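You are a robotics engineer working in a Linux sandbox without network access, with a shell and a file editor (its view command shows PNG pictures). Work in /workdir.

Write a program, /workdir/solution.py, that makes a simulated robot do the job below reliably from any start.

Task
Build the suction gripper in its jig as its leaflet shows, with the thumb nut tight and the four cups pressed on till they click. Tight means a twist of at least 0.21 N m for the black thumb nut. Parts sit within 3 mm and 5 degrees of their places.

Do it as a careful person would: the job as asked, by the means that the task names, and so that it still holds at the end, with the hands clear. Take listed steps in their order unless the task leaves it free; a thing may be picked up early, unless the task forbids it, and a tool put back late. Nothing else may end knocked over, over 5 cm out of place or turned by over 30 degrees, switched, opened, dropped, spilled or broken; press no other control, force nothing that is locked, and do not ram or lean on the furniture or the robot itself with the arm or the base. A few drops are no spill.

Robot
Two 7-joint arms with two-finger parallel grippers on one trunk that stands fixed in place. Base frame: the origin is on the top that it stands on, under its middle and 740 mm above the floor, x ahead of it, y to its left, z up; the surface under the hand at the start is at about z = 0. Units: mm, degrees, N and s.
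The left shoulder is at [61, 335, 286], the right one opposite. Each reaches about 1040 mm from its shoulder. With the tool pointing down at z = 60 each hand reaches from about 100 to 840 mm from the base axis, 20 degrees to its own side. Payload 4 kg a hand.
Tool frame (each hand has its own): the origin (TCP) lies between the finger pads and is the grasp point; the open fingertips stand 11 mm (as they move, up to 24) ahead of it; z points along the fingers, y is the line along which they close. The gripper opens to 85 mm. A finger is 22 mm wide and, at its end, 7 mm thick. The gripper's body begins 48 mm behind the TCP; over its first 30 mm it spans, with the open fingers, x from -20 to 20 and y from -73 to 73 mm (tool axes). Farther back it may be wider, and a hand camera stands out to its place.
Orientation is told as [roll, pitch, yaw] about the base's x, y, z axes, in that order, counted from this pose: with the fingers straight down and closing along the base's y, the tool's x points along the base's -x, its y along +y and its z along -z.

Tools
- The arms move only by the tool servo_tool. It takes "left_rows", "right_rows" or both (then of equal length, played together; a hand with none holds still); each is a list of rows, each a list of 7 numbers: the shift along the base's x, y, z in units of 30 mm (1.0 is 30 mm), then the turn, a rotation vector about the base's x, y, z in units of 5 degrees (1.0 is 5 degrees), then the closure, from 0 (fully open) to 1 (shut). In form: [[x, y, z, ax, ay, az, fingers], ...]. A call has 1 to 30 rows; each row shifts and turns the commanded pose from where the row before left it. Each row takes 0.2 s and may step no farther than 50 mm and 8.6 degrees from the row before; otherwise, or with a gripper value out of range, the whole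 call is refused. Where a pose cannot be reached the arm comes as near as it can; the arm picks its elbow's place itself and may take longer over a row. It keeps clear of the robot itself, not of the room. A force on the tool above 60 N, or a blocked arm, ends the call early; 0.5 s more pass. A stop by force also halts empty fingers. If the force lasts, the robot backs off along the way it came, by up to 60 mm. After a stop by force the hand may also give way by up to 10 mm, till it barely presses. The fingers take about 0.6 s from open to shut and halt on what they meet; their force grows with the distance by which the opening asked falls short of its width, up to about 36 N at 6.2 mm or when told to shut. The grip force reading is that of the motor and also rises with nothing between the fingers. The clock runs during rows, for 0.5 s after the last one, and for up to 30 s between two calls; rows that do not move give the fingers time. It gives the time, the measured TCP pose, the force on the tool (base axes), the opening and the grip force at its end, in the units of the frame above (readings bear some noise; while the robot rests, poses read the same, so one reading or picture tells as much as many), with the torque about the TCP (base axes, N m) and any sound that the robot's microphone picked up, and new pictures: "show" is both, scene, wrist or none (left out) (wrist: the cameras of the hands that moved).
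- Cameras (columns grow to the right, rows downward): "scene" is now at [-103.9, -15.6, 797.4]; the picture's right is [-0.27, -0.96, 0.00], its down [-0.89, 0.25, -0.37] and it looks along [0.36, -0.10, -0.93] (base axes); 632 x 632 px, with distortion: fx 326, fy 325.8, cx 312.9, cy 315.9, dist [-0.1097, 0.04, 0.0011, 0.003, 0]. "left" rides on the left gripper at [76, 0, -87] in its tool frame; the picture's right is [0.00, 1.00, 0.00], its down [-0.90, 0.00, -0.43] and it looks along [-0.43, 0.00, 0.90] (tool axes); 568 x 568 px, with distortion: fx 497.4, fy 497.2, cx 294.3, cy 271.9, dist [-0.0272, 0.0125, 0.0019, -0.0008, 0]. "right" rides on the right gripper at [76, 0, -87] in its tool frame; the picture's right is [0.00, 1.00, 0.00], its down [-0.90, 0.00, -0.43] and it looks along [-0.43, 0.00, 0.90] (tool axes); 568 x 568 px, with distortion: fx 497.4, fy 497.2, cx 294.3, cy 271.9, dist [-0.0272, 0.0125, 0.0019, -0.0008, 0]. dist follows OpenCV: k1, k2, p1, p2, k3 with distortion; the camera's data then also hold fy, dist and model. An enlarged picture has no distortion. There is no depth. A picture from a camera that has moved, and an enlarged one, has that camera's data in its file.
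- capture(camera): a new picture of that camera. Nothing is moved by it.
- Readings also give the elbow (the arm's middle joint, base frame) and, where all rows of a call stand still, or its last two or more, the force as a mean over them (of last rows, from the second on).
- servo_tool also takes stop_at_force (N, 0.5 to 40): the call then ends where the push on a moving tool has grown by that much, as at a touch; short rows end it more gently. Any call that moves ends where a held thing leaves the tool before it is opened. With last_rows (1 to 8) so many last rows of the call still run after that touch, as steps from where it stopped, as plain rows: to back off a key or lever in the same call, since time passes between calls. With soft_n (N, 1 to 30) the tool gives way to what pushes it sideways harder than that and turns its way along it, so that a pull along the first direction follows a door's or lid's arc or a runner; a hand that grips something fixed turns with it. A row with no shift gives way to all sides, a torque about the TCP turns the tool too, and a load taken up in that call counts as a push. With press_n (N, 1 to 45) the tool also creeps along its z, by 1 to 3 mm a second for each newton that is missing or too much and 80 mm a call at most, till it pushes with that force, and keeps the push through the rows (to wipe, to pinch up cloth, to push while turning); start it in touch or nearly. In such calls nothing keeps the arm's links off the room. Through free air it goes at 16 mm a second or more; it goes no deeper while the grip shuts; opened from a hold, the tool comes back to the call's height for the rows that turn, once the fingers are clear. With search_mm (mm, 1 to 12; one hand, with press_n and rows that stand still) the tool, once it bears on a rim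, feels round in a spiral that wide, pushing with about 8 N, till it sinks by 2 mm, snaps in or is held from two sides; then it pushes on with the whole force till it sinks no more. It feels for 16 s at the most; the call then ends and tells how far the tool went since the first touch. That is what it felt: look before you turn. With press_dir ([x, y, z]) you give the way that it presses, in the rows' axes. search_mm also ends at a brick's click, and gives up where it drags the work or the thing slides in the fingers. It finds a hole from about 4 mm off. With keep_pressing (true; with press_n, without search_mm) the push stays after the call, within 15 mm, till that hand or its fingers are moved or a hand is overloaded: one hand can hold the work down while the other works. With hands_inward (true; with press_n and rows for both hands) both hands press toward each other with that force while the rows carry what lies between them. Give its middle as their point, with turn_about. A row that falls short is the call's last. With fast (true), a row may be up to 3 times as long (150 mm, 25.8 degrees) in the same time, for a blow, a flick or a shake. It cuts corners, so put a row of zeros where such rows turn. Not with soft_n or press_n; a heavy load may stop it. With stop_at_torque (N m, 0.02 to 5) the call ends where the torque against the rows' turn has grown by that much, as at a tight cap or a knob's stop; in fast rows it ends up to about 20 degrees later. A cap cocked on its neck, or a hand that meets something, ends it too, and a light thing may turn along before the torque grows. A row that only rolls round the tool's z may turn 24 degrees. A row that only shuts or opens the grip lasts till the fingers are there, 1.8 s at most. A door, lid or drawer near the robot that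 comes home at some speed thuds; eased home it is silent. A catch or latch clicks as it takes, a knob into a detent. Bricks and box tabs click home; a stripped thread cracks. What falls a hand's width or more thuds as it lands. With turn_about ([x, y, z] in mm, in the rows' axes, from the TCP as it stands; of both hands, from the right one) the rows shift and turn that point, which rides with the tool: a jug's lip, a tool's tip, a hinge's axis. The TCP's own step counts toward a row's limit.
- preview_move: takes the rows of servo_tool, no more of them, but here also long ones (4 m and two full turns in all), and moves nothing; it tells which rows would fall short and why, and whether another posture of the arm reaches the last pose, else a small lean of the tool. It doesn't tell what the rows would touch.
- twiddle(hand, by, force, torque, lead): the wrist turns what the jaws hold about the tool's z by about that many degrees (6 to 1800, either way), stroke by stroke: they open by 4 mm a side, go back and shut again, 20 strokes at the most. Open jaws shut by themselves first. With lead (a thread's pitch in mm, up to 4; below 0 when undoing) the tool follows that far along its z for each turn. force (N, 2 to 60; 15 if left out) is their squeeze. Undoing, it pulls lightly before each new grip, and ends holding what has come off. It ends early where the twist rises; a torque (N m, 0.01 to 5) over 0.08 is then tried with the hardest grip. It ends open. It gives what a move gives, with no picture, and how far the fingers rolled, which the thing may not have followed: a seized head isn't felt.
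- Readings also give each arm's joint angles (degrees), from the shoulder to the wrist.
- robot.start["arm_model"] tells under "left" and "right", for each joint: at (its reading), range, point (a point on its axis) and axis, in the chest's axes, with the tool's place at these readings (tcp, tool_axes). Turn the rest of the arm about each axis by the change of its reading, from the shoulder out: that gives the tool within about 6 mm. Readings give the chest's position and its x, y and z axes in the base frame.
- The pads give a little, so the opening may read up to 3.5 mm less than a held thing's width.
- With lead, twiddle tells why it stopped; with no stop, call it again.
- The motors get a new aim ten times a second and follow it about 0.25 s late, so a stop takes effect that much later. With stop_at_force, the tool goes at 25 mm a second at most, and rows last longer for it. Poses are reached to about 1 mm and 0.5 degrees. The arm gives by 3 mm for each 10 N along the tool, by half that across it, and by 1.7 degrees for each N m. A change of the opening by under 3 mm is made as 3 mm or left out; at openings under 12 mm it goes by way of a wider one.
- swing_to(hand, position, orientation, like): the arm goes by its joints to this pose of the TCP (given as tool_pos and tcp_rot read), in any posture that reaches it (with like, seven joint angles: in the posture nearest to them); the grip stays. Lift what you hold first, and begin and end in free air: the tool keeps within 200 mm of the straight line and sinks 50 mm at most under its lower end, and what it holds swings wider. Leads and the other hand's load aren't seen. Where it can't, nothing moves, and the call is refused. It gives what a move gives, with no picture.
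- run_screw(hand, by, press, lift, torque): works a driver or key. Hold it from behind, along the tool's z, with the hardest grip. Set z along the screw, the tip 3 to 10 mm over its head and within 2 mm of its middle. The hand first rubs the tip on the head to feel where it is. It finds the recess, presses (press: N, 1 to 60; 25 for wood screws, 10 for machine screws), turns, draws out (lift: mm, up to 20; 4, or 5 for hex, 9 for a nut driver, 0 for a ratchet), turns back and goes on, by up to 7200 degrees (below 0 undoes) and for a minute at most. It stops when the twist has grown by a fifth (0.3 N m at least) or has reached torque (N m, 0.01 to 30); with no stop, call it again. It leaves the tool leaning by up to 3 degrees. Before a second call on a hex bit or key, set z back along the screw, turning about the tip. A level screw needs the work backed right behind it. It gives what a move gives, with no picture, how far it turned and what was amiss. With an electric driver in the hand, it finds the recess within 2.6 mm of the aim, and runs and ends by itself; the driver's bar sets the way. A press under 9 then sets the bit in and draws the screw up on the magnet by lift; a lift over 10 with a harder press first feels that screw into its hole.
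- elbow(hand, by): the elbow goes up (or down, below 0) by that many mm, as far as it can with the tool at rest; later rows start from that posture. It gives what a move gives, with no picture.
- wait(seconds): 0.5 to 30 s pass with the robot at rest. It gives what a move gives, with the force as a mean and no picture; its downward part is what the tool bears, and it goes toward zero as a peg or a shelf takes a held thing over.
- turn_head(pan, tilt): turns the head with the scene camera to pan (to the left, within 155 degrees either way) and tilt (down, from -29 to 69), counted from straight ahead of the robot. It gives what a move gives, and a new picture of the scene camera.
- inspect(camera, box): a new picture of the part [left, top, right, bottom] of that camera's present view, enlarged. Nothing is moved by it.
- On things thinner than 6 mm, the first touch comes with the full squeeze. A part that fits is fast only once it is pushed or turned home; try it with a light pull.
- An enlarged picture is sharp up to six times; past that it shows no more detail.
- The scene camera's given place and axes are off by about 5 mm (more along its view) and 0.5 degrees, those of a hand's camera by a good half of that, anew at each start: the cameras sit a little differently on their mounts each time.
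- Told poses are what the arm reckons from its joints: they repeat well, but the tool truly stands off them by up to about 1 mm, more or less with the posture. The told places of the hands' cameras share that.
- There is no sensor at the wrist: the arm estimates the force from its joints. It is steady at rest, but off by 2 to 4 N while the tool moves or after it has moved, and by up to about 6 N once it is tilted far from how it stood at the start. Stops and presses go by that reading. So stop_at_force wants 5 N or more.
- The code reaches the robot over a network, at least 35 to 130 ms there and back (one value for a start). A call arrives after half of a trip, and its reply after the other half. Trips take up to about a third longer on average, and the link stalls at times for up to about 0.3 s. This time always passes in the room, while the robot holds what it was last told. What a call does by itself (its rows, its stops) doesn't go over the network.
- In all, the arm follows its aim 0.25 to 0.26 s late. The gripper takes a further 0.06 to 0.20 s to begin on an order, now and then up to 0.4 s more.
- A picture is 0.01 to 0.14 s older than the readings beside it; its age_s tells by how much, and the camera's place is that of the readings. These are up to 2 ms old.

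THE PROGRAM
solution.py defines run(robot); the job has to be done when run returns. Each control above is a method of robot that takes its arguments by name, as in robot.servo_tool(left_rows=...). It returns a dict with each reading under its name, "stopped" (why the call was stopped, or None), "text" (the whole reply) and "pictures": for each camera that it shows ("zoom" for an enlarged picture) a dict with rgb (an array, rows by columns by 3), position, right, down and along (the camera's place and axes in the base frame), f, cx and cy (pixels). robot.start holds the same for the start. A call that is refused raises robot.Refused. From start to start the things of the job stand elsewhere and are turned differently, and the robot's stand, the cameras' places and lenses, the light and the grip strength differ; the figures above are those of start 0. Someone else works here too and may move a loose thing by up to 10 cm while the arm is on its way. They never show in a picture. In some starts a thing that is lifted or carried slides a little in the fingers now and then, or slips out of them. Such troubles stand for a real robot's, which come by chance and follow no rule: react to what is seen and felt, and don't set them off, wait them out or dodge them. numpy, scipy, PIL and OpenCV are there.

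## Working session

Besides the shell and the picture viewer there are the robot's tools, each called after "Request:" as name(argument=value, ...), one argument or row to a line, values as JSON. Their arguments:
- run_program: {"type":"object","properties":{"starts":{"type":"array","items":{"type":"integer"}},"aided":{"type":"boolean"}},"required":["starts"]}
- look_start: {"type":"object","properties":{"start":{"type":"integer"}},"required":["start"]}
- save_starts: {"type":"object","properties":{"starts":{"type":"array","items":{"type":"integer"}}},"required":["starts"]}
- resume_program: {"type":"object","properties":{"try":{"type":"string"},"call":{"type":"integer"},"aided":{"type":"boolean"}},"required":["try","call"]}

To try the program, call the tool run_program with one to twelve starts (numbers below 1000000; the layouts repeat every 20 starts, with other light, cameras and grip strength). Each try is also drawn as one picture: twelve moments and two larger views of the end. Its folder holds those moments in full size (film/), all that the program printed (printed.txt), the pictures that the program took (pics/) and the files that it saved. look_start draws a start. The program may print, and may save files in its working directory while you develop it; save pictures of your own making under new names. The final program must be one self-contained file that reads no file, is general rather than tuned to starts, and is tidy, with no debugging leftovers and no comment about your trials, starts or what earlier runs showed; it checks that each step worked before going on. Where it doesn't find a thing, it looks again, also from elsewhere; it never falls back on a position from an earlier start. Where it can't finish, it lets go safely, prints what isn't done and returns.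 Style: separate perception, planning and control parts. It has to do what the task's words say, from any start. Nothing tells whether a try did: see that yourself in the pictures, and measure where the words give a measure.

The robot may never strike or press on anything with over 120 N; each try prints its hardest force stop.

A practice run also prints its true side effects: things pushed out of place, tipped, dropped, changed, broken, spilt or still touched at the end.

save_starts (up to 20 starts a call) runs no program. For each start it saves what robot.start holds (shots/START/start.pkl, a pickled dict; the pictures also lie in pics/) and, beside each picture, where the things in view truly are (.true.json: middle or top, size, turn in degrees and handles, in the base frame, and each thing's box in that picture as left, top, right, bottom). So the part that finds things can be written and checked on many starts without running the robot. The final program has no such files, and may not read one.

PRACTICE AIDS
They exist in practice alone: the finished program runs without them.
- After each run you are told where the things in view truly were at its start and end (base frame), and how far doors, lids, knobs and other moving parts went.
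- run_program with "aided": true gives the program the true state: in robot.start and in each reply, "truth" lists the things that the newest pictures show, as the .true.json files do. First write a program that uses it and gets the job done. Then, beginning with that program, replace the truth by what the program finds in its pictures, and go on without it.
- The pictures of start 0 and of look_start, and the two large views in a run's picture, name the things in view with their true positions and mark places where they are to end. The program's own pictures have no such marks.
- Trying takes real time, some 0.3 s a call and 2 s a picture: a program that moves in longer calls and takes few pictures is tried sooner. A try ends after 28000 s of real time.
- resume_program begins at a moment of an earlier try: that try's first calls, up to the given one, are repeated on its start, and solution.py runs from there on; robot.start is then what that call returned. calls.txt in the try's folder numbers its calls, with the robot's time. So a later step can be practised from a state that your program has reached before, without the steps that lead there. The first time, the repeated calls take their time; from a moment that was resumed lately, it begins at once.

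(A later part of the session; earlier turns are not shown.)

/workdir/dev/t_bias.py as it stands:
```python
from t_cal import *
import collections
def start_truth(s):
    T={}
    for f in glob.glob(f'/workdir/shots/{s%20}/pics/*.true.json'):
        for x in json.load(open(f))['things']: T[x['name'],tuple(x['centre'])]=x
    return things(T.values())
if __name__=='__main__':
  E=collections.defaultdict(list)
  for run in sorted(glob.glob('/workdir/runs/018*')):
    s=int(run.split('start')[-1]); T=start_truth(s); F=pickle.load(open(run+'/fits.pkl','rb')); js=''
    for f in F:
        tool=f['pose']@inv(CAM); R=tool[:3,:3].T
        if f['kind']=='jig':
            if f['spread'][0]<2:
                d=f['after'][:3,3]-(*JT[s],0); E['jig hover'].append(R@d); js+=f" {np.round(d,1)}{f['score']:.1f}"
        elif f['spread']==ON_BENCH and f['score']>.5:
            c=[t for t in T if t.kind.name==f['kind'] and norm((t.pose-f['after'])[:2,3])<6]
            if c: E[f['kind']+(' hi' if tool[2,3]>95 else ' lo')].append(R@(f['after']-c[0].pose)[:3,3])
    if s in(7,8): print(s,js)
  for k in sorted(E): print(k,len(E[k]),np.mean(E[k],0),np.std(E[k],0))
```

Request:
run_program(
  starts=[36,37,38,39,40,41,42,43,44,45,46,47],
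)

```text
start 36: the program ran to its end; ended at 771 s after 315 calls; force stops 0; side effects: none; picture: runs/033_start36/film.png
truly, at the start (base frame, mm): gripper hub middle [390.0, 116.0, 31.0], turned -19.0 degrees; brass cup holder middle [462.0, -172.0, 23.0], turned 62.0 degrees; brass cup holder middle [314.0, -222.0, 23.0], turned 17.0 degrees; brass cup holder middle [255.0, -185.0, 23.0], turned -23.0 degrees; brass cup holder middle [421.0, 6.0, 23.0], turned -169.0 degrees; long blue arm middle [125.0, -7.0, 7.0], turned -41.0 degrees; short black arm middle [117.0, 178.0, 7.0], turned 133.0 degrees; clamp disc middle [310.0, 146.0, 5.0], turned 156.0 degrees; black thumb nut middle [315.0, -289.0, 7.0], turned -96.0 degrees; red suction cup middle [438.0, -75.0, 15.0], turned -84.0 degrees; red suction cup middle [359.0, -358.0, 15.0], turned 41.0 degrees; red suction cup middle [405.0, -212.0, 15.0], turned 9.0 degrees; red suction cup middle [146.0, -288.0, 15.0], turned -38.0 degrees; black top cover middle [405.0, -420.0, 9.0], turned 180.0 degrees; green light insert middle [305.0, -440.0, 16.0], turned 180.0 degrees; orange lens middle [395.0, -520.0, 26.0], turned 180.0 degrees
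truly, at the end (base frame, mm): gripper hub middle [320.0, -50.0, 41.0], turned -90.0 degrees; brass cup holder middle [370.0, -50.0, 33.0], turned 80.0 degrees; brass cup holder middle [320.0, 16.0, 33.0], turned -8.0 degrees; brass cup holder middle [270.0, -50.0, 33.0], turned -167.0 degrees; long blue arm middle [320.0, -50.0, 39.0], turned -90.0 degrees; short black arm middle [320.0, -50.0, 39.0], turned 180.0 degrees; clamp disc middle [320.0, -50.0, 50.0], turned 142.0 degrees; black thumb nut middle [320.0, -50.0, 62.0], turned -108.0 degrees; red suction cup middle [270.0, -50.0, 62.0], turned -99.0 degrees; red suction cup middle [370.0, -50.0, 62.0], turned 87.0 degrees; red suction cup middle [320.0, -116.0, 62.0], turned 9.0 degrees; red suction cup middle [320.0, 16.0, 62.0], turned -82.0 degrees; orange lens middle [395.0, -520.0, 26.0], turned 180.0 degrees; black terminal base middle [285.0, -530.0, 21.0], turned 180.0 degrees; red light insert middle [445.0, -610.0, 16.0], turned 180.0 degrees; green light insert middle [305.0, -440.0, 16.0], turned 180.0 degrees

start 37: the program ran to its end; ended at 820 s after 340 calls; force stops 0; side effects: none; picture: runs/033_start37/film.png
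truly, at the start (base frame, mm): gripper hub middle [318.0, 217.0, 31.0], turned 73.0 degrees; brass cup holder middle [125.0, -262.0, 23.0], turned 14.0 degrees; brass cup holder middle [243.0, -203.0, 23.0], turned -6.0 degrees; brass cup holder middle [335.0, -254.0, 23.0], turned 150.0 degrees; brass cup holder middle [415.0, -147.0, 23.0], turned -44.0 degrees; long blue arm middle [66.0, 144.0, 7.0], turned 62.0 degrees; short black arm middle [180.0, 40.0, 7.0], turned 109.0 degrees; clamp disc middle [161.0, 140.0, 5.0], turned -3.0 degrees; black thumb nut middle [190.0, -66.0, 7.0], turned 75.0 degrees; red suction cup middle [458.0, 177.0, 15.0], turned 20.0 degrees; red suction cup middle [452.0, -89.0, 15.0], turned -136.0 degrees; red suction cup middle [164.0, -125.0, 15.0], turned 162.0 degrees; red suction cup middle [192.0, -296.0, 15.0], turned 3.0 degrees; gripper leaflet middle [627.0, -71.0, 133.0], turned -89.0 degrees; black top cover middle [405.0, -420.0, 9.0], turned -180.0 degrees; green light insert middle [305.0, -440.0, 16.0], turned -180.0 degrees
truly, at the end (base frame, mm): gripper hub middle [320.0, -50.0, 41.0], turned 90.0 degrees; brass cup holder middle [320.0, 16.0, 33.0], turned 75.0 degrees; brass cup holder middle [320.0, -116.0, 33.0], turned 9.0 degrees; brass cup holder middle [270.0, -50.0, 33.0], turned 180.0 degrees; brass cup holder middle [370.0, -50.0, 33.0], turned -29.0 degrees; long blue arm middle [320.0, -50.0, 39.0], turned 90.0 degrees; short black arm middle [320.0, -50.0, 39.0], turned 0.0 degrees; clamp disc middle [320.0, -50.0, 50.0], turned -32.0 degrees; black thumb nut middle [320.0, -50.0, 62.0], turned 33.0 degrees; red suction cup middle [270.0, -50.0, 62.0], turned 4.0 degrees; red suction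 cup middle [370.0, -50.0, 62.0], turned -136.0 degrees; red suction cup middle [320.0, 16.0, 62.0], turned -168.0 degrees; red suction cup middle [320.0, -116.0, 62.0], turned 17.0 degrees; orange lens middle [395.0, -520.0, 26.0], turned -180.0 degrees; black terminal base middle [285.0, -530.0, 21.0], turned -180.0 degrees; red light insert middle [445.0, -610.0, 16.0], turned -180.0 degrees

start 38: the program ran to its end; ended at 914 s after 396 calls; force stops 0; side effects: none; picture: runs/033_start38/film.png
truly, at the start (base frame, mm): gripper hub middle [176.0, 337.0, 31.0], turned 156.0 degrees; brass cup holder middle [234.0, -190.0, 23.0], turned -30.0 degrees; brass cup holder middle [199.0, 105.0, 23.0], turned 175.0 degrees; brass cup holder middle [394.0, -204.0, 23.0], turned -152.0 degrees; brass cup holder middle [448.0, -22.0, 23.0], turned 127.0 degrees; long blue arm middle [158.0, 11.0, 7.0], turned 144.0 degrees; short black arm middle [477.0, 292.0, 7.0], turned -88.0 degrees; clamp disc middle [212.0, 182.0, 5.0], turned 99.0 degrees; black thumb nut middle [419.0, -82.0, 7.0], turned 130.0 degrees; red suction cup middle [451.0, -193.0, 15.0], turned -18.0 degrees; red suction cup middle [336.0, 204.0, 15.0], turned -53.0 degrees; red suction cup middle [194.0, -98.0, 15.0], turned -142.0 degrees; red suction cup middle [206.0, -244.0, 15.0], turned -30.0 degrees; gripper leaflet middle [619.0, 55.0, 133.0], turned -89.0 degrees; black top cover middle [405.0, -320.0, 9.0], turned -180.0 degrees; green light insert middle [305.0, -340.0, 16.0], turned -180.0 degrees
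truly, at the end (base frame, mm): gripper hub middle [320.0, 50.0, 41.0], turned -90.0 degrees; brass cup holder middle [320.0, -16.0, 33.0], turned -14.0 degrees; brass cup holder middle [320.0, 116.0, 33.0], turned 162.0 degrees; brass cup holder middle [270.0, 50.0, 33.0], turned -150.0 degrees; brass cup holder middle [370.0, 50.0, 33.0], turned 148.0 degrees; long blue arm middle [320.0, 49.0, 39.0], turned 91.0 degrees; short black arm middle [320.0, 50.0, 39.0], turned 1.0 degrees; clamp disc middle [321.0, 50.0, 50.0], turned 85.0 degrees; black thumb nut middle [320.0, 50.0, 62.0], turned 118.0 degrees; red suction cup middle [270.0, 50.0, 62.0], turned 70.0 degrees; red suction cup middle [320.0, 116.0, 62.0], turned -53.0 degrees; red suction cup middle [370.0, 50.0, 62.0], turned 120.0 degrees; red suction cup middle [320.0, -16.0, 62.0], turned 0.0 degrees; red light insert middle [445.0, -510.0, 16.0], turned -180.0 degrees; orange lens middle [395.0, -420.0, 26.0], turned -180.0 degrees; black terminal base middle [285.0, -430.0, 21.0], turned -180.0 degrees

start 39: the program ran to its end; ended at 1108 s after 451 calls; force stops 0; side effects: none; picture: runs/033_start39/film.png
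truly, at the start (base frame, mm): gripper hub middle [305.0, 309.0, 31.0], turned 130.0 degrees; brass cup holder middle [291.0, 10.0, 23.0], turned -25.0 degrees; brass cup holder middle [199.0, -28.0, 23.0], turned 170.0 degrees; brass cup holder middle [201.0, -156.0, 23.0], turned 143.0 degrees; brass cup holder middle [185.0, 81.0, 23.0], turned 59.0 degrees; long blue arm middle [340.0, 413.0, 7.0], turned -3.0 degrees; short black arm middle [457.0, 370.0, 7.0], turned 99.0 degrees; black thumb nut middle [462.0, 108.0, 7.0], turned -146.0 degrees; red suction cup middle [473.0, 202.0, 15.0], turned 168.0 degrees; red suction cup middle [390.0, 1.0, 15.0], turned -161.0 degrees; red suction cup middle [242.0, -85.0, 15.0], turned 132.0 degrees; red suction cup middle [422.0, -134.0, 15.0], turned 109.0 degrees; black top cover middle [405.0, -220.0, 9.0], turned 180.0 degrees; gripper leaflet middle [634.0, 150.0, 133.0], turned -90.0 degrees; green light insert middle [305.0, -240.0, 16.0], turned 180.0 degrees; orange lens middle [395.0, -320.0, 26.0], turned 180.0 degrees
truly, at the end (base frame, mm): gripper hub middle [320.0, 150.0, 41.0], turned 90.0 degrees; brass cup holder middle [320.0, 84.0, 33.0], turned 173.0 degrees; brass cup holder middle [370.0, 150.0, 33.0], turned -166.0 degrees; long blue arm middle [320.0, 150.0, 39.0], turned -90.0 degrees; short black arm middle [320.0, 150.0, 39.0], turned 0.0 degrees; clamp disc middle [320.0, 149.0, 50.0], turned 166.0 degrees; black thumb nut middle [320.0, 150.0, 62.0], turned -161.0 degrees; red suction cup middle [270.0, 150.0, 62.0], turned 153.0 degrees; red suction cup middle [320.0, 84.0, 62.0], turned -147.0 degrees; red suction cup middle [320.0, 216.0, 62.0], turned 147.0 degrees; red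 suction cup middle [370.0, 150.0, 62.0], turned 139.0 degrees; red light insert middle [445.0, -410.0, 16.0], turned 180.0 degrees; stack light leaflet middle [634.0, -470.0, 133.0], turned -90.0 degrees; orange lens middle [395.0, -320.0, 26.0], turned 180.0 degrees; black terminal base middle [285.0, -330.0, 21.0], turned 180.0 degrees

start 40: the program ran to its end; ended at 769 s after 312 calls; force stops 0; side effects: none; picture: runs/033_start40/film.png
truly, at the start (base frame, mm): gripper hub middle [468.0, -165.0, 31.0], turned -107.0 degrees; brass cup holder middle [256.0, 26.0, 23.0], turned -175.0 degrees; brass cup holder middle [354.0, -268.0, 23.0], turned -106.0 degrees; brass cup holder middle [489.0, -51.0, 23.0], turned -120.0 degrees; brass cup holder middle [288.0, -236.0, 23.0], turned 142.0 degrees; long blue arm middle [395.0, 145.0, 7.0], turned -51.0 degrees; short black arm middle [452.0, 29.0, 7.0], turned 169.0 degrees; clamp disc middle [248.0, 118.0, 5.0], turned -147.0 degrees; black thumb nut middle [236.0, -346.0, 7.0], turned 35.0 degrees; red suction cup middle [209.0, -77.0, 15.0], turned -112.0 degrees; red suction cup middle [436.0, -251.0, 15.0], turned 61.0 degrees; red suction cup middle [371.0, -410.0, 15.0], turned 11.0 degrees; red suction cup middle [184.0, -181.0, 15.0], turned 141.0 degrees; black top cover middle [405.0, -470.0, 9.0], turned 180.0 degrees; green light insert middle [305.0, -490.0, 16.0], turned 180.0 degrees; gripper leaflet middle [634.0, -100.0, 133.0], turned -90.0 degrees
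truly, at the end (base frame, mm): gripper hub middle [320.0, -100.0, 41.0], turned -90.0 degrees; brass cup holder middle [320.0, -166.0, 33.0], turned -171.0 degrees; brass cup holder middle [370.0, -100.0, 33.0], turned -81.0 degrees; brass cup holder middle [320.0, -34.0, 33.0], turned 165.0 degrees; long blue arm middle [320.0, -100.0, 39.0], turned -90.0 degrees; short black arm middle [320.0, -100.0, 39.0], turned -180.0 degrees; clamp disc middle [320.0, -100.0, 50.0], turned -177.0 degrees; black thumb nut middle [320.0, -100.0, 62.0], turned 21.0 degrees; red suction cup middle [320.0, -166.0, 62.0], turned -97.0 degrees; red suction cup middle [270.0, -100.0, 62.0], turned 76.0 degrees; red suction cup middle [370.0, -100.0, 62.0], turned 58.0 degrees; red suction cup middle [320.0, -34.0, 62.0], turned 157.0 degrees; orange lens middle [395.0, -570.0, 26.0], turned 180.0 degrees; black terminal base middle [285.0, -580.0, 21.0], turned 180.0 degrees; green light insert middle [305.0, -490.0, 16.0], turned 180.0 degrees; red light insert middle [445.0, -660.0, 16.0], turned 180.0 degrees

start 41: the program ran to its end; ended at 1662 s after 761 calls; force stops 0; side effects: none; picture: runs/033_start41/film.png
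truly, at the start (base frame, mm): gripper hub middle [172.0, -62.0, 31.0], turned -74.0 degrees; brass cup holder middle [297.0, -347.0, 23.0], turned 97.0 degrees; brass cup holder middle [455.0, -175.0, 23.0], turned 65.0 degrees; brass cup holder middle [201.0, -249.0, 23.0], turned -74.0 degrees; brass cup holder middle [436.0, -66.0, 23.0], turned 15.0 degrees; long blue arm middle [342.0, 216.0, 7.0], turned 137.0 degrees; short black arm middle [219.0, 91.0, 7.0], turned 158.0 degrees; clamp disc middle [478.0, 77.0, 5.0], turned -48.0 degrees; black thumb nut middle [109.0, -82.0, 7.0], turned 80.0 degrees; red suction cup middle [365.0, 117.0, 15.0], turned -162.0 degrees; red suction cup middle [279.0, -228.0, 15.0], turned -141.0 degrees; red suction cup middle [378.0, -315.0, 15.0], turned -161.0 degrees; red suction cup middle [366.0, -184.0, 15.0], turned 59.0 degrees; black top cover middle [405.0, -420.0, 9.0], turned -180.0 degrees; green light insert middle [305.0, -440.0, 16.0], turned -180.0 degrees; gripper leaflet middle [634.0, -50.0, 133.0], turned -90.0 degrees
truly, at the end (base frame, mm): gripper hub middle [320.0, -50.0, 41.0], turned -90.0 degrees; brass cup holder middle [370.0, -50.0, 33.0], turned 128.0 degrees; brass cup holder middle [320.0, -116.0, 33.0], turned 58.0 degrees; brass cup holder middle [270.0, -50.0, 33.0], turned 21.0 degrees; long blue arm middle [320.0, -50.0, 39.0], turned 90.0 degrees; short black arm middle [320.0, -50.0, 39.0], turned -180.0 degrees; clamp disc middle [320.0, -50.0, 50.0], turned -38.0 degrees; black thumb nut middle [320.0, -50.0, 62.0], turned 141.0 degrees; red suction cup middle [320.0, -116.0, 62.0], turned 166.0 degrees; red suction cup middle [320.0, 16.0, 62.0], turned -125.0 degrees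; red suction cup middle [370.0, -50.0, 62.0], turned -102.0 degrees; red suction cup middle [270.0, -50.0, 62.0], turned 74.0 degrees; orange lens middle [395.0, -520.0, 26.0], turned -180.0 degrees; black terminal base middle [285.0, -530.0, 21.0], turned -180.0 degrees; red light insert middle [445.0, -610.0, 16.0], turned -180.0 degrees; green light insert middle [305.0, -440.0, 16.0], turned -180.0 degrees

start 42: the program ran to its end; ended at 4346 s after 2038 calls; force stops 0; side effects: none; picture: runs/033_start42/film.png
truly, at the start (base frame, mm): gripper hub middle [129.0, 143.0, 31.0], turned -147.0 degrees; brass cup holder middle [424.0, -10.0, 23.0], turned -91.0 degrees; brass cup holder middle [192.0, -298.0, 23.0], turned 119.0 degrees; brass cup holder middle [330.0, -187.0, 23.0], turned -159.0 degrees; brass cup holder middle [315.0, -344.0, 23.0], turned -66.0 degrees; long blue arm middle [127.0, -111.0, 7.0], turned -172.0 degrees; short black arm middle [359.0, 181.0, 7.0], turned 114.0 degrees; clamp disc middle [253.0, 162.0, 5.0], turned -165.0 degrees; black thumb nut middle [372.0, -280.0, 7.0], turned -171.0 degrees; red suction cup middle [436.0, -141.0, 15.0], turned 86.0 degrees; red suction cup middle [364.0, 85.0, 15.0], turned 9.0 degrees; red suction cup middle [102.0, -238.0, 15.0], turned 13.0 degrees; red suction cup middle [266.0, -220.0, 15.0], turned 108.0 degrees; gripper leaflet middle [634.0, -50.0, 133.0], turned -90.0 degrees; black top cover middle [405.0, -420.0, 9.0], turned -180.0 degrees; green light insert middle [305.0, -440.0, 16.0], turned -180.0 degrees
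truly, at the end (base frame, mm): gripper hub middle [320.0, -50.0, 41.0], turned -90.0 degrees; brass cup holder middle [270.0, -50.0, 33.0], turned -106.0 degrees; long blue arm middle [320.0, -50.0, 39.0], turned 90.0 degrees; short black arm middle [319.0, -51.0, 39.0], turned 180.0 degrees; clamp disc middle [320.0, -50.0, 50.0], turned 171.0 degrees; black thumb nut middle [320.0, -50.0, 62.0], turned -169.0 degrees; red suction cup middle [270.0, -50.0, 62.0], turned 149.0 degrees; red suction cup middle [320.0, -116.0, 62.0], turned -6.0 degrees; red suction cup middle [122.0, -329.0, 15.0], turned -65.0 degrees; red suction cup middle [320.0, 16.0, 62.0], turned 124.0 degrees; orange lens middle [395.0, -520.0, 26.0], turned -180.0 degrees; black terminal base middle [285.0, -530.0, 21.0], turned -180.0 degrees; red light insert middle [445.0, -610.0, 16.0], turned -180.0 degrees; green light insert middle [305.0, -440.0, 16.0], turned -180.0 degrees; black top cover middle [405.0, -420.0, 9.0], turned -180.0 degrees; stack light leaflet middle [634.0, -670.0, 133.0], turned -90.0 degrees

start 43: the program ran to its end; ended at 904 s after 379 calls; force stops 0; side effects: none; picture: runs/033_start43/film.png
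truly, at the start (base frame, mm): gripper hub middle [239.0, 101.0, 31.0], turned -98.0 degrees; brass cup holder middle [140.0, -70.0, 23.0], turned 18.0 degrees; brass cup holder middle [189.0, -131.0, 23.0], turned 138.0 degrees; brass cup holder middle [458.0, -98.0, 23.0], turned -5.0 degrees; brass cup holder middle [290.0, -165.0, 23.0], turned -112.0 degrees; long blue arm middle [283.0, 309.0, 7.0], turned 20.0 degrees; short black arm middle [342.0, 162.0, 7.0], turned -155.0 degrees; clamp disc middle [207.0, 215.0, 5.0], turned -138.0 degrees; black thumb nut middle [280.0, -248.0, 7.0], turned 104.0 degrees; red suction cup middle [441.0, -50.0, 15.0], turned 174.0 degrees; red suction cup middle [118.0, -238.0, 15.0], turned 157.0 degrees; red suction cup middle [388.0, 69.0, 15.0], turned 33.0 degrees; red suction cup middle [425.0, -347.0, 15.0], turned 68.0 degrees; gripper leaflet middle [634.0, -50.0, 133.0], turned -90.0 degrees; black top cover middle [405.0, -420.0, 9.0], turned 180.0 degrees; green light insert middle [305.0, -440.0, 16.0], turned 180.0 degrees
truly, at the end (base frame, mm): gripper hub middle [320.0, -50.0, 41.0], turned -90.0 degrees; brass cup holder middle [320.0, 16.0, 33.0], turned 48.0 degrees; brass cup holder middle [370.0, -50.0, 33.0], turned 13.0 degrees; long blue arm middle [320.0, -50.0, 39.0], turned 90.0 degrees; short black arm middle [321.0, -50.0, 39.0], turned -180.0 degrees; clamp disc middle [320.0, -50.0, 50.0], turned -169.0 degrees; black thumb nut middle [320.0, -50.0, 62.0], turned 91.0 degrees; red suction cup middle [320.0, -116.0, 62.0], turned 160.0 degrees; red suction cup middle [320.0, 16.0, 62.0], turned -172.0 degrees; red suction cup middle [270.0, -50.0, 62.0], turned 39.0 degrees; red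 suction cup middle [370.0, -50.0, 62.0], turned 84.0 degrees; orange lens middle [395.0, -520.0, 26.0], turned 180.0 degrees; black terminal base middle [285.0, -530.0, 21.0], turned 180.0 degrees; red light insert middle [445.0, -610.0, 16.0], turned 180.0 degrees; green light insert middle [305.0, -440.0, 16.0], turned 180.0 degrees; black top cover middle [405.0, -420.0, 9.0], turned 180.0 degrees

start 44: the program ran to its end; ended at 1134 s after 484 calls; force stops 0; side effects: none; picture: runs/033_start44/film.png
truly, at the start (base frame, mm): gripper hub middle [481.0, 130.0, 31.0], turned -57.0 degrees; brass cup holder middle [291.0, -274.0, 23.0], turned -133.0 degrees; brass cup holder middle [301.0, -342.0, 23.0], turned -113.0 degrees; brass cup holder middle [336.0, -231.0, 23.0], turned 74.0 degrees; brass cup holder middle [454.0, -249.0, 23.0], turned -92.0 degrees; long blue arm middle [273.0, 154.0, 7.0], turned -78.0 degrees; short black arm middle [389.0, 185.0, 7.0], turned 98.0 degrees; clamp disc middle [487.0, -153.0, 5.0], turned -24.0 degrees; black thumb nut middle [116.0, -253.0, 7.0], turned 153.0 degrees; red suction cup middle [201.0, 149.0, 15.0], turned 108.0 degrees; red suction cup middle [158.0, -20.0, 15.0], turned 174.0 degrees; red suction cup middle [485.0, 0.0, 15.0], turned 78.0 degrees; red suction cup middle [225.0, -231.0, 15.0], turned 71.0 degrees; gripper leaflet middle [634.0, -50.0, 133.0], turned -90.0 degrees; black top cover middle [405.0, -420.0, 9.0], turned 180.0 degrees; green light insert middle [305.0, -440.0, 16.0], turned 180.0 degrees
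truly, at the end (base frame, mm): gripper hub middle [320.0, -50.0, 41.0], turned -90.0 degrees; brass cup holder middle [320.0, -116.0, 33.0], turned -118.0 degrees; brass cup holder middle [370.0, -50.0, 33.0], turned -117.0 degrees; brass cup holder middle [320.0, 16.0, 33.0], turned 89.0 degrees; brass cup holder middle [270.0, -50.0, 33.0], turned -71.0 degrees; long blue arm middle [320.0, -50.0, 39.0], turned 90.0 degrees; short black arm middle [320.0, -50.0, 39.0], turned 180.0 degrees; clamp disc middle [320.0, -51.0, 50.0], turned -24.0 degrees; black thumb nut middle [320.0, -50.0, 62.0], turned 27.0 degrees; red suction cup middle [320.0, 16.0, 62.0], turned 93.0 degrees; red suction cup middle [270.0, -50.0, 62.0], turned -148.0 degrees; red suction cup middle [370.0, -50.0, 62.0], turned 78.0 degrees; red suction cup middle [320.0, -116.0, 62.0], turned 86.0 degrees; orange lens middle [395.0, -520.0, 26.0], turned 180.0 degrees; black terminal base middle [285.0, -530.0, 21.0], turned 180.0 degrees; red light insert middle [445.0, -610.0, 16.0], turned 180.0 degrees

start 45: the program ran to its end; ended at 3784 s after 1850 calls; force stops 0; side effects: none; picture: runs/033_start45/film.png
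truly, at the start (base frame, mm): gripper hub middle [179.0, 22.0, 31.0], turned -46.0 degrees; brass cup holder middle [291.0, -145.0, 23.0], turned 87.0 degrees; brass cup holder middle [473.0, -110.0, 23.0], turned 54.0 degrees; brass cup holder middle [426.0, -60.0, 23.0], turned -133.0 degrees; brass cup holder middle [490.0, -170.0, 23.0], turned -5.0 degrees; long blue arm middle [375.0, 327.0, 7.0], turned 0.0 degrees; short black arm middle [370.0, 217.0, 7.0], turned 4.0 degrees; clamp disc middle [131.0, 151.0, 5.0], turned -175.0 degrees; black thumb nut middle [403.0, -178.0, 7.0], turned -78.0 degrees; red suction cup middle [303.0, -231.0, 15.0], turned 146.0 degrees; red suction cup middle [483.0, 13.0, 15.0], turned -157.0 degrees; red suction cup middle [120.0, -141.0, 15.0], turned -112.0 degrees; red suction cup middle [186.0, -104.0, 15.0], turned 70.0 degrees; gripper leaflet middle [634.0, 50.0, 133.0], turned -90.0 degrees; black top cover middle [405.0, -320.0, 9.0], turned 180.0 degrees; orange lens middle [395.0, -420.0, 26.0], turned 180.0 degrees
truly, at the end (base frame, mm): gripper hub middle [320.0, 50.0, 41.0], turned -90.0 degrees; brass cup holder middle [320.0, 116.0, 33.0], turned 102.0 degrees; brass cup holder middle [320.0, -16.0, 33.0], turned -118.0 degrees; brass cup holder middle [270.0, 50.0, 33.0], turned 86.0 degrees; long blue arm middle [320.0, 50.0, 39.0], turned -90.0 degrees; short black arm middle [320.0, 49.0, 39.0], turned 0.0 degrees; clamp disc middle [319.0, 50.0, 51.0], turned 152.0 degrees; red suction cup middle [322.0, -130.0, 28.0], turned 148.0 degrees; red suction cup middle [483.0, 13.0, 15.0], turned -157.0 degrees; red suction cup middle [120.0, -141.0, 15.0], turned -112.0 degrees; red suction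 cup middle [186.0, -104.0, 15.0], turned 70.0 degrees; red light insert middle [445.0, -510.0, 16.0], turned 180.0 degrees; orange lens middle [395.0, -420.0, 26.0], turned 180.0 degrees; black terminal base middle [285.0, -430.0, 21.0], turned 180.0 degrees; stack light leaflet middle [633.0, -570.0, 133.0], turned -90.0 degrees; green light insert middle [305.0, -340.0, 16.0], turned 180.0 degrees

start 46: the program ran to its end; ended at 929 s after 418 calls; force stops 0; side effects: none; picture: runs/033_start46/film.png
truly, at the start (base frame, mm): gripper hub middle [91.0, 57.0, 31.0], turned -174.0 degrees; brass cup holder middle [300.0, -354.0, 23.0], turned -113.0 degrees; brass cup holder middle [149.0, -116.0, 23.0], turned 19.0 degrees; brass cup holder middle [352.0, -377.0, 23.0], turned 177.0 degrees; brass cup holder middle [346.0, -269.0, 23.0], turned 175.0 degrees; long blue arm middle [171.0, 205.0, 7.0], turned -43.0 degrees; short black arm middle [433.0, -114.0, 7.0], turned -83.0 degrees; clamp disc middle [472.0, 138.0, 5.0], turned -36.0 degrees; black thumb nut middle [391.0, -233.0, 7.0], turned -23.0 degrees; red suction cup middle [336.0, 253.0, 15.0], turned 180.0 degrees; red suction cup middle [200.0, 31.0, 15.0], turned -122.0 degrees; red suction cup middle [125.0, -237.0, 15.0], turned 49.0 degrees; red suction cup middle [187.0, -57.0, 15.0], turned -18.0 degrees; black top cover middle [405.0, -420.0, 9.0], turned -180.0 degrees; gripper leaflet middle [634.0, -50.0, 133.0], turned -90.0 degrees; orange lens middle [395.0, -520.0, 26.0], turned -180.0 degrees
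truly, at the end (base frame, mm): gripper hub middle [320.0, -50.0, 41.0], turned -90.0 degrees; brass cup holder middle [370.0, -50.0, 33.0], turned 33.0 degrees; brass cup holder middle [320.0, 16.0, 33.0], turned 50.0 degrees; long blue arm middle [320.0, -50.0, 39.0], turned -90.0 degrees; short black arm middle [320.0, -51.0, 39.0], turned -180.0 degrees; clamp disc middle [320.0, -50.0, 50.0], turned -36.0 degrees; black thumb nut middle [320.0, -50.0, 62.0], turned -64.0 degrees; red suction cup middle [370.0, -50.0, 62.0], turned 149.0 degrees; red suction cup middle [270.0, -50.0, 62.0], turned -93.0 degrees; red suction cup middle [320.0, -116.0, 62.0], turned 65.0 degrees; red suction cup middle [320.0, 16.0, 62.0], turned -3.0 degrees; orange lens middle [395.0, -520.0, 26.0], turned -180.0 degrees; black terminal base middle [285.0, -530.0, 21.0], turned -180.0 degrees; red light insert middle [445.0, -610.0, 16.0], turned -180.0 degrees; green light insert middle [305.0, -440.0, 16.0], turned -180.0 degrees; black top cover middle [405.0, -420.0, 9.0], turned -180.0 degrees

start 47: the program ran to its end; ended at 797 s after 333 calls; force stops 0; side effects: none; picture: runs/033_start47/film.png
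truly, at the start (base frame, mm): gripper hub middle [173.0, 248.0, 31.0], turned 71.0 degrees; brass cup holder middle [430.0, 40.0, 23.0], turned 179.0 degrees; brass cup holder middle [304.0, -205.0, 23.0], turned 55.0 degrees; brass cup holder middle [189.0, -264.0, 23.0], turned -61.0 degrees; brass cup holder middle [494.0, -174.0, 23.0], turned 173.0 degrees; long blue arm middle [318.0, 216.0, 7.0], turned -19.0 degrees; short black arm middle [453.0, 179.0, 7.0], turned -108.0 degrees; clamp disc middle [207.0, 117.0, 5.0], turned 15.0 degrees; black thumb nut middle [168.0, -35.0, 7.0], turned -64.0 degrees; red suction cup middle [516.0, -123.0, 15.0], turned -151.0 degrees; red suction cup middle [465.0, -236.0, 15.0], turned 17.0 degrees; red suction cup middle [88.0, 48.0, 15.0], turned 125.0 degrees; red suction cup middle [408.0, -122.0, 15.0], turned -171.0 degrees; gripper leaflet middle [626.0, 164.0, 133.0], turned -91.0 degrees; black top cover middle [405.0, -320.0, 9.0], turned -180.0 degrees; green light insert middle [305.0, -340.0, 16.0], turned -180.0 degrees
truly, at the end (base frame, mm): gripper hub middle [320.0, 50.0, 41.0], turned 90.0 degrees; brass cup holder middle [270.0, 50.0, 33.0], turned -174.0 degrees; brass cup holder middle [320.0, 116.0, 33.0], turned 86.0 degrees; brass cup holder middle [370.0, 50.0, 33.0], turned -16.0 degrees; brass cup holder middle [320.0, -16.0, 33.0], turned -157.0 degrees; long blue arm middle [320.0, 50.0, 39.0], turned 90.0 degrees; short black arm middle [319.0, 50.0, 39.0], turned -180.0 degrees; clamp disc middle [320.0, 50.0, 50.0], turned 0.0 degrees; black thumb nut middle [320.0, 50.0, 62.0], turned -111.0 degrees; red suction cup middle [270.0, 50.0, 62.0], turned -121.0 degrees; red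 suction cup middle [370.0, 50.0, 62.0], turned 55.0 degrees; red suction cup middle [320.0, 116.0, 62.0], turned 110.0 degrees; red suction cup middle [320.0, -16.0, 62.0], turned -157.0 degrees; red light insert middle [445.0, -510.0, 16.0], turned -180.0 degrees; orange lens middle [395.0, -420.0, 26.0], turned -180.0 degrees; black terminal base middle [285.0, -430.0, 21.0], turned -180.0 degrees
```

```bash
cd /workdir; python3 dev/ev.py 033_start42 | cut -c1-200 | awk 'NR<=110'
```

```text
===== 033_start42
41 HELD hub s0.66 moved[-0.8,-0,13.7] [-0,0.5,-0.1] t0.3
234 cup: the part has slipped out of the left hand
263 LOC cup NONE TNone
282 LOC cup NONE TNone
302 LOC cup NONE TNone
319 LOC cup NONE TNone
319 MISSING
365 AGAIN cup GONE
365 cup: the cup isn't where it was
386 LOC cup s0.86 [360.2,-184,15.4] t0
403 LOC cup NONE TNone
419 LOC cup NONE TNone
436 LOC cup NONE TNone
453 LOC cup NONE TNone
471 LOC cup NONE TNone
471 MISSING
513 LOC cup NONE TNone
534 LOC cup NONE TNone
557 LOC cup NONE TNone
574 LOC cup NONE TNone
595 LOC cup NONE TNone
610 LOC cup s0.85 [121.9,-327.9,16.7] t180
610 cup: no cup is in sight and in reach
633 LOC cup NONE TNone
651 LOC cup NONE TNone
669 LOC cup NONE TNone
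669 MISSING
691 LOC cup NONE TNone
705 LOC cup NONE TNone
719 LOC cup s0.85 [122,-327.9,16.6] t180
719 cup: no cup is in sight and in reach
742 LOC cup NONE TNone
759 LOC cup NONE TNone
777 LOC cup NONE TNone
777 MISSING
800 LOC cup NONE TNone
815 LOC cup NONE TNone
829 LOC cup s0.85 [121.8,-328,16.4] t180
829 cup: no cup is in sight and in reach
852 LOC cup NONE TNone
870 LOC cup NONE TNone
888 LOC cup NONE TNone
888 MISSING
911 LOC cup NONE TNone
926 LOC cup NONE TNone
940 LOC cup s0.84 [122.1,-327.6,17.1] t180
940 cup: no cup is in sight and in reach
963 LOC cup NONE TNone
981 LOC cup NONE TNone
999 LOC cup NONE TNone
999 MISSING
1019 LOC cup NONE TNone
1033 LOC cup NONE TNone
1047 LOC cup s0.85 [121.7,-327.8,16.5] t180
1047 cup: no cup is in sight and in reach
1070 LOC cup NONE TNone
1088 LOC cup NONE TNone
1106 LOC cup NONE TNone
1106 MISSING
1129 LOC cup NONE TNone
1143 LOC cup NONE TNone
1157 LOC cup s0.85 [122,-327.9,16.7] t180
1157 cup: no cup is in sight and in reach
1180 LOC cup NONE TNone
1198 LOC cup NONE TNone
1216 LOC cup NONE TNone
1216 MISSING
1238 LOC cup NONE TNone
1253 LOC cup NONE TNone
1267 LOC cup s0.85 [122,-327.9,17] t180
1267 cup: no cup is in sight and in reach
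1290 LOC cup NONE TNone
1308 LOC cup NONE TNone
1326 LOC cup NONE TNone
1326 MISSING
1346 LOC cup NONE TNone
1360 LOC cup NONE TNone
1374 LOC cup s0.84 [121.9,-328,16.5] t180
1374 cup: no cup is in sight and in reach
1397 LOC cup NONE TNone
1415 LOC cup NONE TNone
1433 LOC cup NONE TNone
1433 MISSING
1455 LOC cup NONE TNone
1470 LOC cup NONE TNone
1484 LOC cup s0.85 [122.2,-328,16.8] t180
1484 cup: no cup is in sight and in reach
1507 LOC cup NONE TNone
1525 LOC cup NONE TNone
1543 LOC cup NONE TNone
1543 MISSING
1566 LOC cup NONE TNone
1580 LOC cup NONE TNone
1594 LOC cup s0.85 [121.8,-328,16.5] t180
1594 cup: no cup is in sight and in reach
1617 LOC cup NONE TNone
1634 LOC cup NONE TNone
1652 LOC cup NONE TNone
1652 MISSING
1675 LOC cup NONE TNone
1689 LOC cup NONE TNone
1703 LOC cup s0.85 [121.8,-327.8,16.4] t180
1703 cup: no cup is in sight and in reach
1726 LOC cup NONE TNone
1744 LOC cup NONE TNone
1762 LOC cup NONE TNone
1762 MISSING
1785 LOC cup NONE TNone
1799 LOC cup NONE TNone
```

```bash
cd /workdir && python3 dev/ev.py 033_start45 | cut -c1-200 | awk 'NR<=70'
```

```text
===== 033_start45
209 nut: the part has slipped out of the right hand
232 LOC nut s0.60 [320.1,-242.6,13.6] t80
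232 TAKE nut [320,-243,14] t80 left c8 p20 > t0 p-60
247 AGAIN nut GONE
247 nut: the nut isn't where it was
274 LOC nut s0.58 [319.6,-241.6,12.7] t79
274 TAKE nut [320,-242,13] t79 left c5 p-50 > t0 p29
312 AGAIN nut GONE
312 nut: the nut isn't where it was
342 LOC cup NONE TNone
355 LOC cup NONE TNone
373 LOC cup NONE TNone
390 LOC cup NONE TNone
408 LOC cup NONE TNone
426 LOC nut NONE TNone
444 LOC nut NONE TNone
461 LOC nut NONE TNone
484 LOC nut NONE TNone
504 LOC nut NONE TNone
521 LOC nut NONE TNone
537 LOC nut NONE TNone
558 LOC nut NONE TNone
558 MISSING
576 LOC nut NONE TNone
592 LOC nut NONE TNone
610 LOC nut NONE TNone
626 LOC nut NONE TNone
640 LOC nut NONE TNone
663 LOC nut NONE TNone
683 LOC nut NONE TNone
700 LOC nut NONE TNone
721 LOC nut NONE TNone
742 LOC nut NONE TNone
759 LOC nut NONE TNone
778 LOC nut NONE TNone
794 LOC nut NONE TNone
816 LOC nut NONE TNone
833 LOC nut NONE TNone
848 noguess nut at [220,440,15]  TNone
871 LOC nut NONE TNone
880 noguess nut at [220,310,15]  TNone
898 LOC nut NONE TNone
918 LOC nut NONE TNone
926 noguess nut at [90,180,15]  TNone
940 LOC nut NONE TNone
959 LOC nut NONE TNone
976 LOC nut NONE TNone
997 LOC nut NONE TNone
1007 noguess nut at [350,570,15]  TNone
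1010 noguess nut at [350,440,15]  TNone
1015 noguess nut at [220,570,15]  TNone
1051 LOC nut NONE TNone
1071 noguess nut at [90,570,15]  TNone
1079 noguess nut at [350,310,15]  TNone
1095 LOC nut NONE TNone
1105 noguess nut at [480,570,15]  TNone
1108 noguess nut at [480,440,15]  TNone
1108 nut: no nut is in sight and in reach
1144 LOC cup NONE TNone
1157 LOC cup NONE TNone
1175 LOC cup NONE TNone
1192 LOC cup NONE TNone
1210 LOC cup NONE TNone
1228 LOC nut NONE TNone
1246 LOC nut NONE TNone
1263 LOC nut NONE TNone
1286 LOC nut NONE TNone
1306 LOC nut NONE TNone
1323 LOC nut NONE TNone
```

```bash
cd /workdir && awk '/^ *19[0-9] t/{p=1} /^ *335 t/{p=0} p' runs/033_start45/log.txt | grep -v 'inspect' | cut -c1-260 | awk '/^##/ || /STOP/ || /^ *(20[0-9]|21[0-2]|24[0-9]|31[0-4]) t/' ; ls runs/033_start45 runs/033_start45/pics | head -30; cat dev/rec.py
```

```text
## HELD clamp disc s0.73 moved[-0.5, 0.1, 0.0] [0.0, 0.0, -0.0] tilt 0.1
## HELD clamp disc s0.66 moved[0.3, -0.4, 0.0] [0.0, 0.0, -0.0] tilt 0.3
## HELD clamp disc s0.66 moved[-0.4, -0.0, -0.1] [-0.0, 0.0, -0.0] tilt 0.3
## LINED jig [-0.1, -0.1, 0.0] s0.21
198 t386 servo_t n19 d[0.0, 0.0, -34.0] r {'stop_at_force': 7.0} p[319.5, 50.0, 71.7] r[-0.3, 0.3, -134.7] F[-0.1, 0.0, 1.4] w32.8 g35 j[1, 102, -1, 40, -9] e621 T[-0.15, -0.07, -0.32] STOP=stopped in row 19 (right hand): the force on the tool changed by as mu
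## GAP -0.3
200 t389 servo_t n7 d[0.0, 0.0, 69.9] r  p[319.5, 49.9, 141.9] r[-0.3, 0.3, -134.7] F[-0.3, -0.2, -1.1] w44.0 g0 j[1, 98, -1, 51, -10] e649
## PLACE clamp disc 1 s0.91 d[-0.7, 0.4, -0.5] tilt 0.4 
## TAKE thumb nut [403.0, -177.0, 7.0] tilt 0 right open 18.0 touch 7 pitch 0 seat
202 t392 servo_t n9 d[82.1, -227.4, -23.9] r  p[401.1, -177.8, 118.1] r[-0.2, 0.2, -149.7] F[-1.2, 0.1, 0.2] w47.2 g0 j[5, 116, -3, 40, 10] e670
## AGAIN thumb nut s0.72 moved[0.3, 0.1, 0.0]
204 t395 servo_t n7 d[0.7, 0.2, -60.1] r  p[402.8, -177.1, 57.8] r[-0.2, 0.1, -150.2] F[-0.7, -0.4, 1.5] w47.2 g0 j[4, 119, -4, 29, 11] e643
## AGAIN thumb nut s0.82 moved[0.2, -0.2, 0.0]
206 t396 servo_t n3 d[0.2, -0.3, -2.0] r  p[402.8, -177.4, 55.8] r[-0.2, 0.1, -150.2] F[-0.9, 0.4, 1.3] w47.2 g0 j[4, 119, -5, 29, 11] e641
207 t399 servo_t n9 d[0.0, 0.0, -28.0] r {'stop_at_force': 7.0} p[402.2, -177.9, 27.9] r[-0.2, 0.1, -150.2] F[-0.9, -0.2, 0.6] w47.2 g0 j[3, 120, -5, 24, 11] e625
208 t400 servo_t n3 d[0.0, 0.0, 0.0] r  p[402.3, -177.9, 28.0] r[-0.2, 0.1, -150.2] F[-0.9, -0.2, 0.6] w27.2 g35 j[3, 120, -5, 24, 11] e626
209 t402 servo_t n8 d[0.0, 0.0, 88.3] r  p[402.9, -177.3, 116.8] r[-0.2, 0.2, -150.2] F[-1.2, -0.5, 0.5] w0.0 g28 j[6, 116, -4, 40, 10] e669 T[-0.18, -0.31, -0.38] STOP=stopped in row 7 (right hand): the held thing left the tool; the commanded pose is now the 
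## thumb nut: the part has slipped out of the right hand
210 t404 servo_t n3 d[0.0, 0.0, 0.0] r  p[402.9, -177.3, 116.8] r[-0.2, 0.1, -150.2] F[-1.1, -0.7, 0.5] w0.0 g28 j[6, 116, -4, 40, 10] e669
211 t405 servo_t n3 d[0.0, 0.0, 3.2] r  p[402.9, -177.4, 119.8] r[-0.2, 0.1, -150.2] F[-0.7, -1.4, 0.4] w0.0 g27 j[6, 116, -4, 40, 10] e670
212 t407 servo_t n9 d[-82.7, 227.3, 70.0] r  p[319.7, 49.9, 189.4] r[0.2, 0.0, -113.9] F[-1.0, 0.2, -0.7] w0.0 g28 j[-6, 94, 4, 59, 7] e660
## PLACE clamp disc 1 s0.92 d[-0.4, 0.2, -0.6] tilt 0.3 
## GUESS thumb nut at [404.0, -177.0, 15.0] [(329, -236, 45, 0.55), (329, -240, 22, 0.51), (329, -240, 180, 0.48), (329, -243, 112, 0.46)] TRUE None cpu2
## LOCATED thumb nut s0.60 [320.1, -242.6, 13.6] tilt 80 bottom 0.1 cpu8
## SURVEY [(' cup', 121, -140, 0.89), (' cup', 186, -103, 0.89), (' cup', 303, -231, 0.81), (' cup', 483, 13, 0.8), (' nut', 320, -243, 0.6)] 
## TAKE thumb nut [320.0, -243.0, 14.0] tilt 80 left open 18.0 touch 8 pitch 20 TO [430.0, -205.0] tilt 0 pitch -60
240 t471 servo_t n1 d[0.0, 0.0, 0.0] l  p[320.4, 49.0, 190.3] r[-0.1, 0.1, 8.1] F[-0.1, 0.1, 1.2] w46.3 g0 j[-39, 107, 17, 56, 108] e675
241 t473 swing_t l {'like': [-29, 105, 17, 51, 114]} p[317.9, -22.1, 192.7] r[-3.2, -5.4, -4.2] F[0.4, -0.1, 1.1] w46.3 g0 j[-30, 104, 18, 51, 113] e673
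242 t474 swing_t l {'like': [-20, 100, 18, 46, 120]} p[314.9, -93.0, 184.2] r[-5.0, -9.8, -15.2] F[-1.1, -1.7, 1.0] w46.3 g0 j[-19, 99, 17, 46, 121] e663
243 t476 swing_t l {'like': [-10, 94, 18, 42, 126]} p[312.1, -163.9, 158.4] r[-3.9, -14.5, -25.6] F[0.9, -0.3, 2.2] w46.3 g0 j[-12, 93, 20, 43, 125] e638
244 t477 swing_t l {'like': [0, 86, 19, 37, 132]} p[308.6, -234.0, 119.4] r[0.0, -20.0, -37.4] F[0.8, -0.6, 1.4] w46.3 g0 j[-2, 86, 21, 38, 130] e602
## AGAIN thumb nut s0.85 moved[-0.0, 0.9, 0.0]
246 t480 servo_t n8 d[-1.0, -0.8, -59.5] l  p[307.5, -235.1, 60.4] r[-0.1, -20.0, -28.7] F[0.1, -1.0, 1.5] w46.3 g0 j[2, 86, 22, 33, 118] e570
## AGAIN thumb nut GONE
## thumb nut: the thumb nut isn't where it was
248 t482 servo_t n6 d[0.0, 0.0, 59.9] l  p[307.4, -234.8, 120.8] r[-0.1, -20.0, -28.7] F[-0.6, -0.8, 2.1] w46.3 g0 j[1, 84, 20, 41, 122] e598
249 t482 servo_t n1 d[0.0, 0.0, 0.0] l  p[307.4, -234.6, 120.5] r[-0.1, -20.0, -28.7] F[-0.4, -0.9, 2.1] w46.3 g0 j[1, 84, 20, 41, 122] e597
## PLACE clamp disc 1 s0.89 d[-0.9, -0.0, -0.6] tilt 0.2 
## GUESS thumb nut at [320.0, -242.0, 15.0] [(322, -241, 90, 0.69), (322, -237, 135, 0.68), (320, -239, 90, 0.67), (322, -239, 68, 0.66)] TRUE None cpu2
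## LOCATED thumb nut s0.58 [319.6, -241.6, 12.7] tilt 79 bottom -1.0 cpu7
## SURVEY [(' cup', 121, -140, 0.89), (' cup', 186, -103, 0.89), (' cup', 303, -231, 0.81), (' cup', 483, 13, 0.8), (' nut', 320, -242, 0.58)] 
## TAKE thumb nut [320.0, -242.0, 13.0] tilt 79 left open 18.0 touch 5 pitch -50 TO [325.0, -130.0] tilt 0 pitch 29
## AGAIN thumb nut s0.78 moved[-0.6, -0.4, 0.0]
## AGAIN thumb nut s0.77 moved[0.7, 0.6, 0.0]
## HELD thumb nut s0.42 moved[-0.0, -0.2, -0.0] [-0.0, 0.0, 0.0] tilt 79.2
## HELD thumb nut s0.42 moved[1.0, -0.2, 0.1] [-0.0, -0.0, 0.0] tilt 0.2
305 t582 servo_t n13 d[0.0, 0.0, -22.0] l {'stop_at_force': 7.0} p[332.6, -133.5, 29.7] r[0.0, -29.3, 159.8] F[-0.5, -0.1, 2.4] w27.2 g34 j[0, 52, -15, 87, -27] e452 T[0.0, -0.13, -0.18] STOP=stopped in row 11 (left hand): the force on the tool changed by as m
## TAKE thumb nut [325.0, -130.0, 7.0] tilt 0 left open 18.0 touch 8 pitch 0 seat
310 t591 swing_t l {'like': [0, 74, -5, 69, -6]} p[327.5, -132.2, 144.0] r[3.6, -6.6, 130.7] F[1.3, -1.9, -0.7] w46.3 g0 j[-2, 74, -4, 69, -7] e594
311 t592 swing_t l {'like': [0, 84, 0, 55, 5]} p[325.4, -129.7, 117.5] r[-0.2, -0.1, 115.1] F[0.4, 0.8, 1.8] w46.3 g0 j[-1, 84, 1, 55, 4] e606
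## AGAIN thumb nut GONE
## thumb nut: the thumb nut isn't where it was
313 t594 servo_t n3 d[0.0, 0.0, 2.5] l  p[324.8, -129.8, 120.1] r[-0.2, -0.1, 115.1] F[-0.3, -0.3, 1.2] w46.3 g0 j[-1, 84, 1, 56, 4] e607
314 t596 servo_t n7 d[-5.2, 179.7, 70.0] l  p[320.2, 49.5, 190.2] r[0.2, 0.0, 128.9] F[0.7, -0.8, 1.8] w46.3 g0 j[1, 108, -1, 54, 5] e686
## PLACE clamp disc 1 s0.88 d[-0.8, 0.1, -0.5] tilt 0.3 
## GUESS suction cup at [320.0, -128.0, 15.0] [(319, -138, 68, 0.83), (317, -136, 135, 0.75), (316, -135, 45, 0.7), (324, -135, 22, 0.7)] TRUE None cpu1
runs/033_start45:
calls.txt
film
film.png
fits.pkl
log.txt
pics
printed.txt
solution.py
survey1339.pkl
survey232.pkl
survey274.pkl
survey28.pkl
survey558.pkl

runs/033_start45/pics:
000_left.json
000_left.png
000_right.json
000_right.png
000_scene.json
000_scene.png
006_scene.json
006_scene.png
007_zoom.json
007_zoom.png
008_zoom.json
008_zoom.png
012_zoom.json
012_zoom.png
from t_bias import *
K={k.name:k for k in list(KN.values())+[JIG]}
def th(x): return x and Thing(K[x[0]],x[1],x[2])
def load(run):
    run=glob.glob('/workdir/runs/'+run+'*')[0]; recs=pickle.load(open(run+'/fits.pkl','rb'))
    for r in recs: r['run']=run
    return recs
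import re,functools
@functools.cache
def pics(run):
    N=[int(l.split()[0]) for l in open(run+'/log.txt') if re.match(r' *\d+ t\d+ inspect',l)]
    return dict(zip(N,sorted(glob.glob(run+'/pics/*_zoom.png'),key=lambda f:int(f.split('/')[-1].split('_')[0]))))
def views(r):
    out=[]
    for v in r['views']:
        f=pics(r['run'])[v['n']]; rgb=cv2.imread(f)[...,::-1].copy()
        w=View(rgb,v['pose'],v['f'],v['c']); w.hidden=np.unpackbits(v['hidden'])[:rgb.shape[0]*rgb.shape[1]].reshape(rgb.shape[:2])>0; out.append(w)
    return out
def draw(view,things,cols=((255,0,0),(0,255,0),(255,255,0),(0,255,255))):
    im=view.rgb.copy(); im[view.hidden]=im[view.hidden]*.7
    for t,c in zip(things,cols):
        if t is None: continue
        for p in view.edges_of(t.kind.shape,t.pose)[1]: cv2.circle(im,tuple(np.rint(p).clip(-999,9999).astype(int).tolist()),1,c,-1)
    return im
if __name__=='__main__':
    recs=load(sys.argv[1]); ims=[]
    for r in recs:
        if str(r['n']) in sys.argv[2:]:
            ims+=[draw(v,[th(r.get('thing')),th(r.get('out'))]) for v in views(r)]
    sheet(ims,cols=min(3,len(ims)),size=500)
```

```bash
cd /workdir/dev && python3 rec.py 033_start45 232 247 312 && cp /tmp/a.png /tmp/a1.png && grep -n '^##' ../runs/033_start45/log.txt | grep -n 'HELD thumb' ; grep -B1 'HELD thumb' ../runs/033_start45/log.txt | cut -c1-60
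```

```text
114:405:## HELD thumb nut s0.42 moved[-0.0, -0.2, -0.0] [-0.0, 0.0, 0.0] tilt 79.2
115:417:## HELD thumb nut s0.42 moved[1.0, -0.2, 0.1] [-0.0, -0.0, 0.0] tilt 0.2
291 t560 inspect left
## HELD thumb nut s0.42 moved[-0.0, -0.2, -0.0] [-0.0, 0.0, 
--
302 t576 inspect left
## HELD thumb nut s0.42 moved[1.0, -0.2, 0.1] [-0.0, -0.0, 0
```

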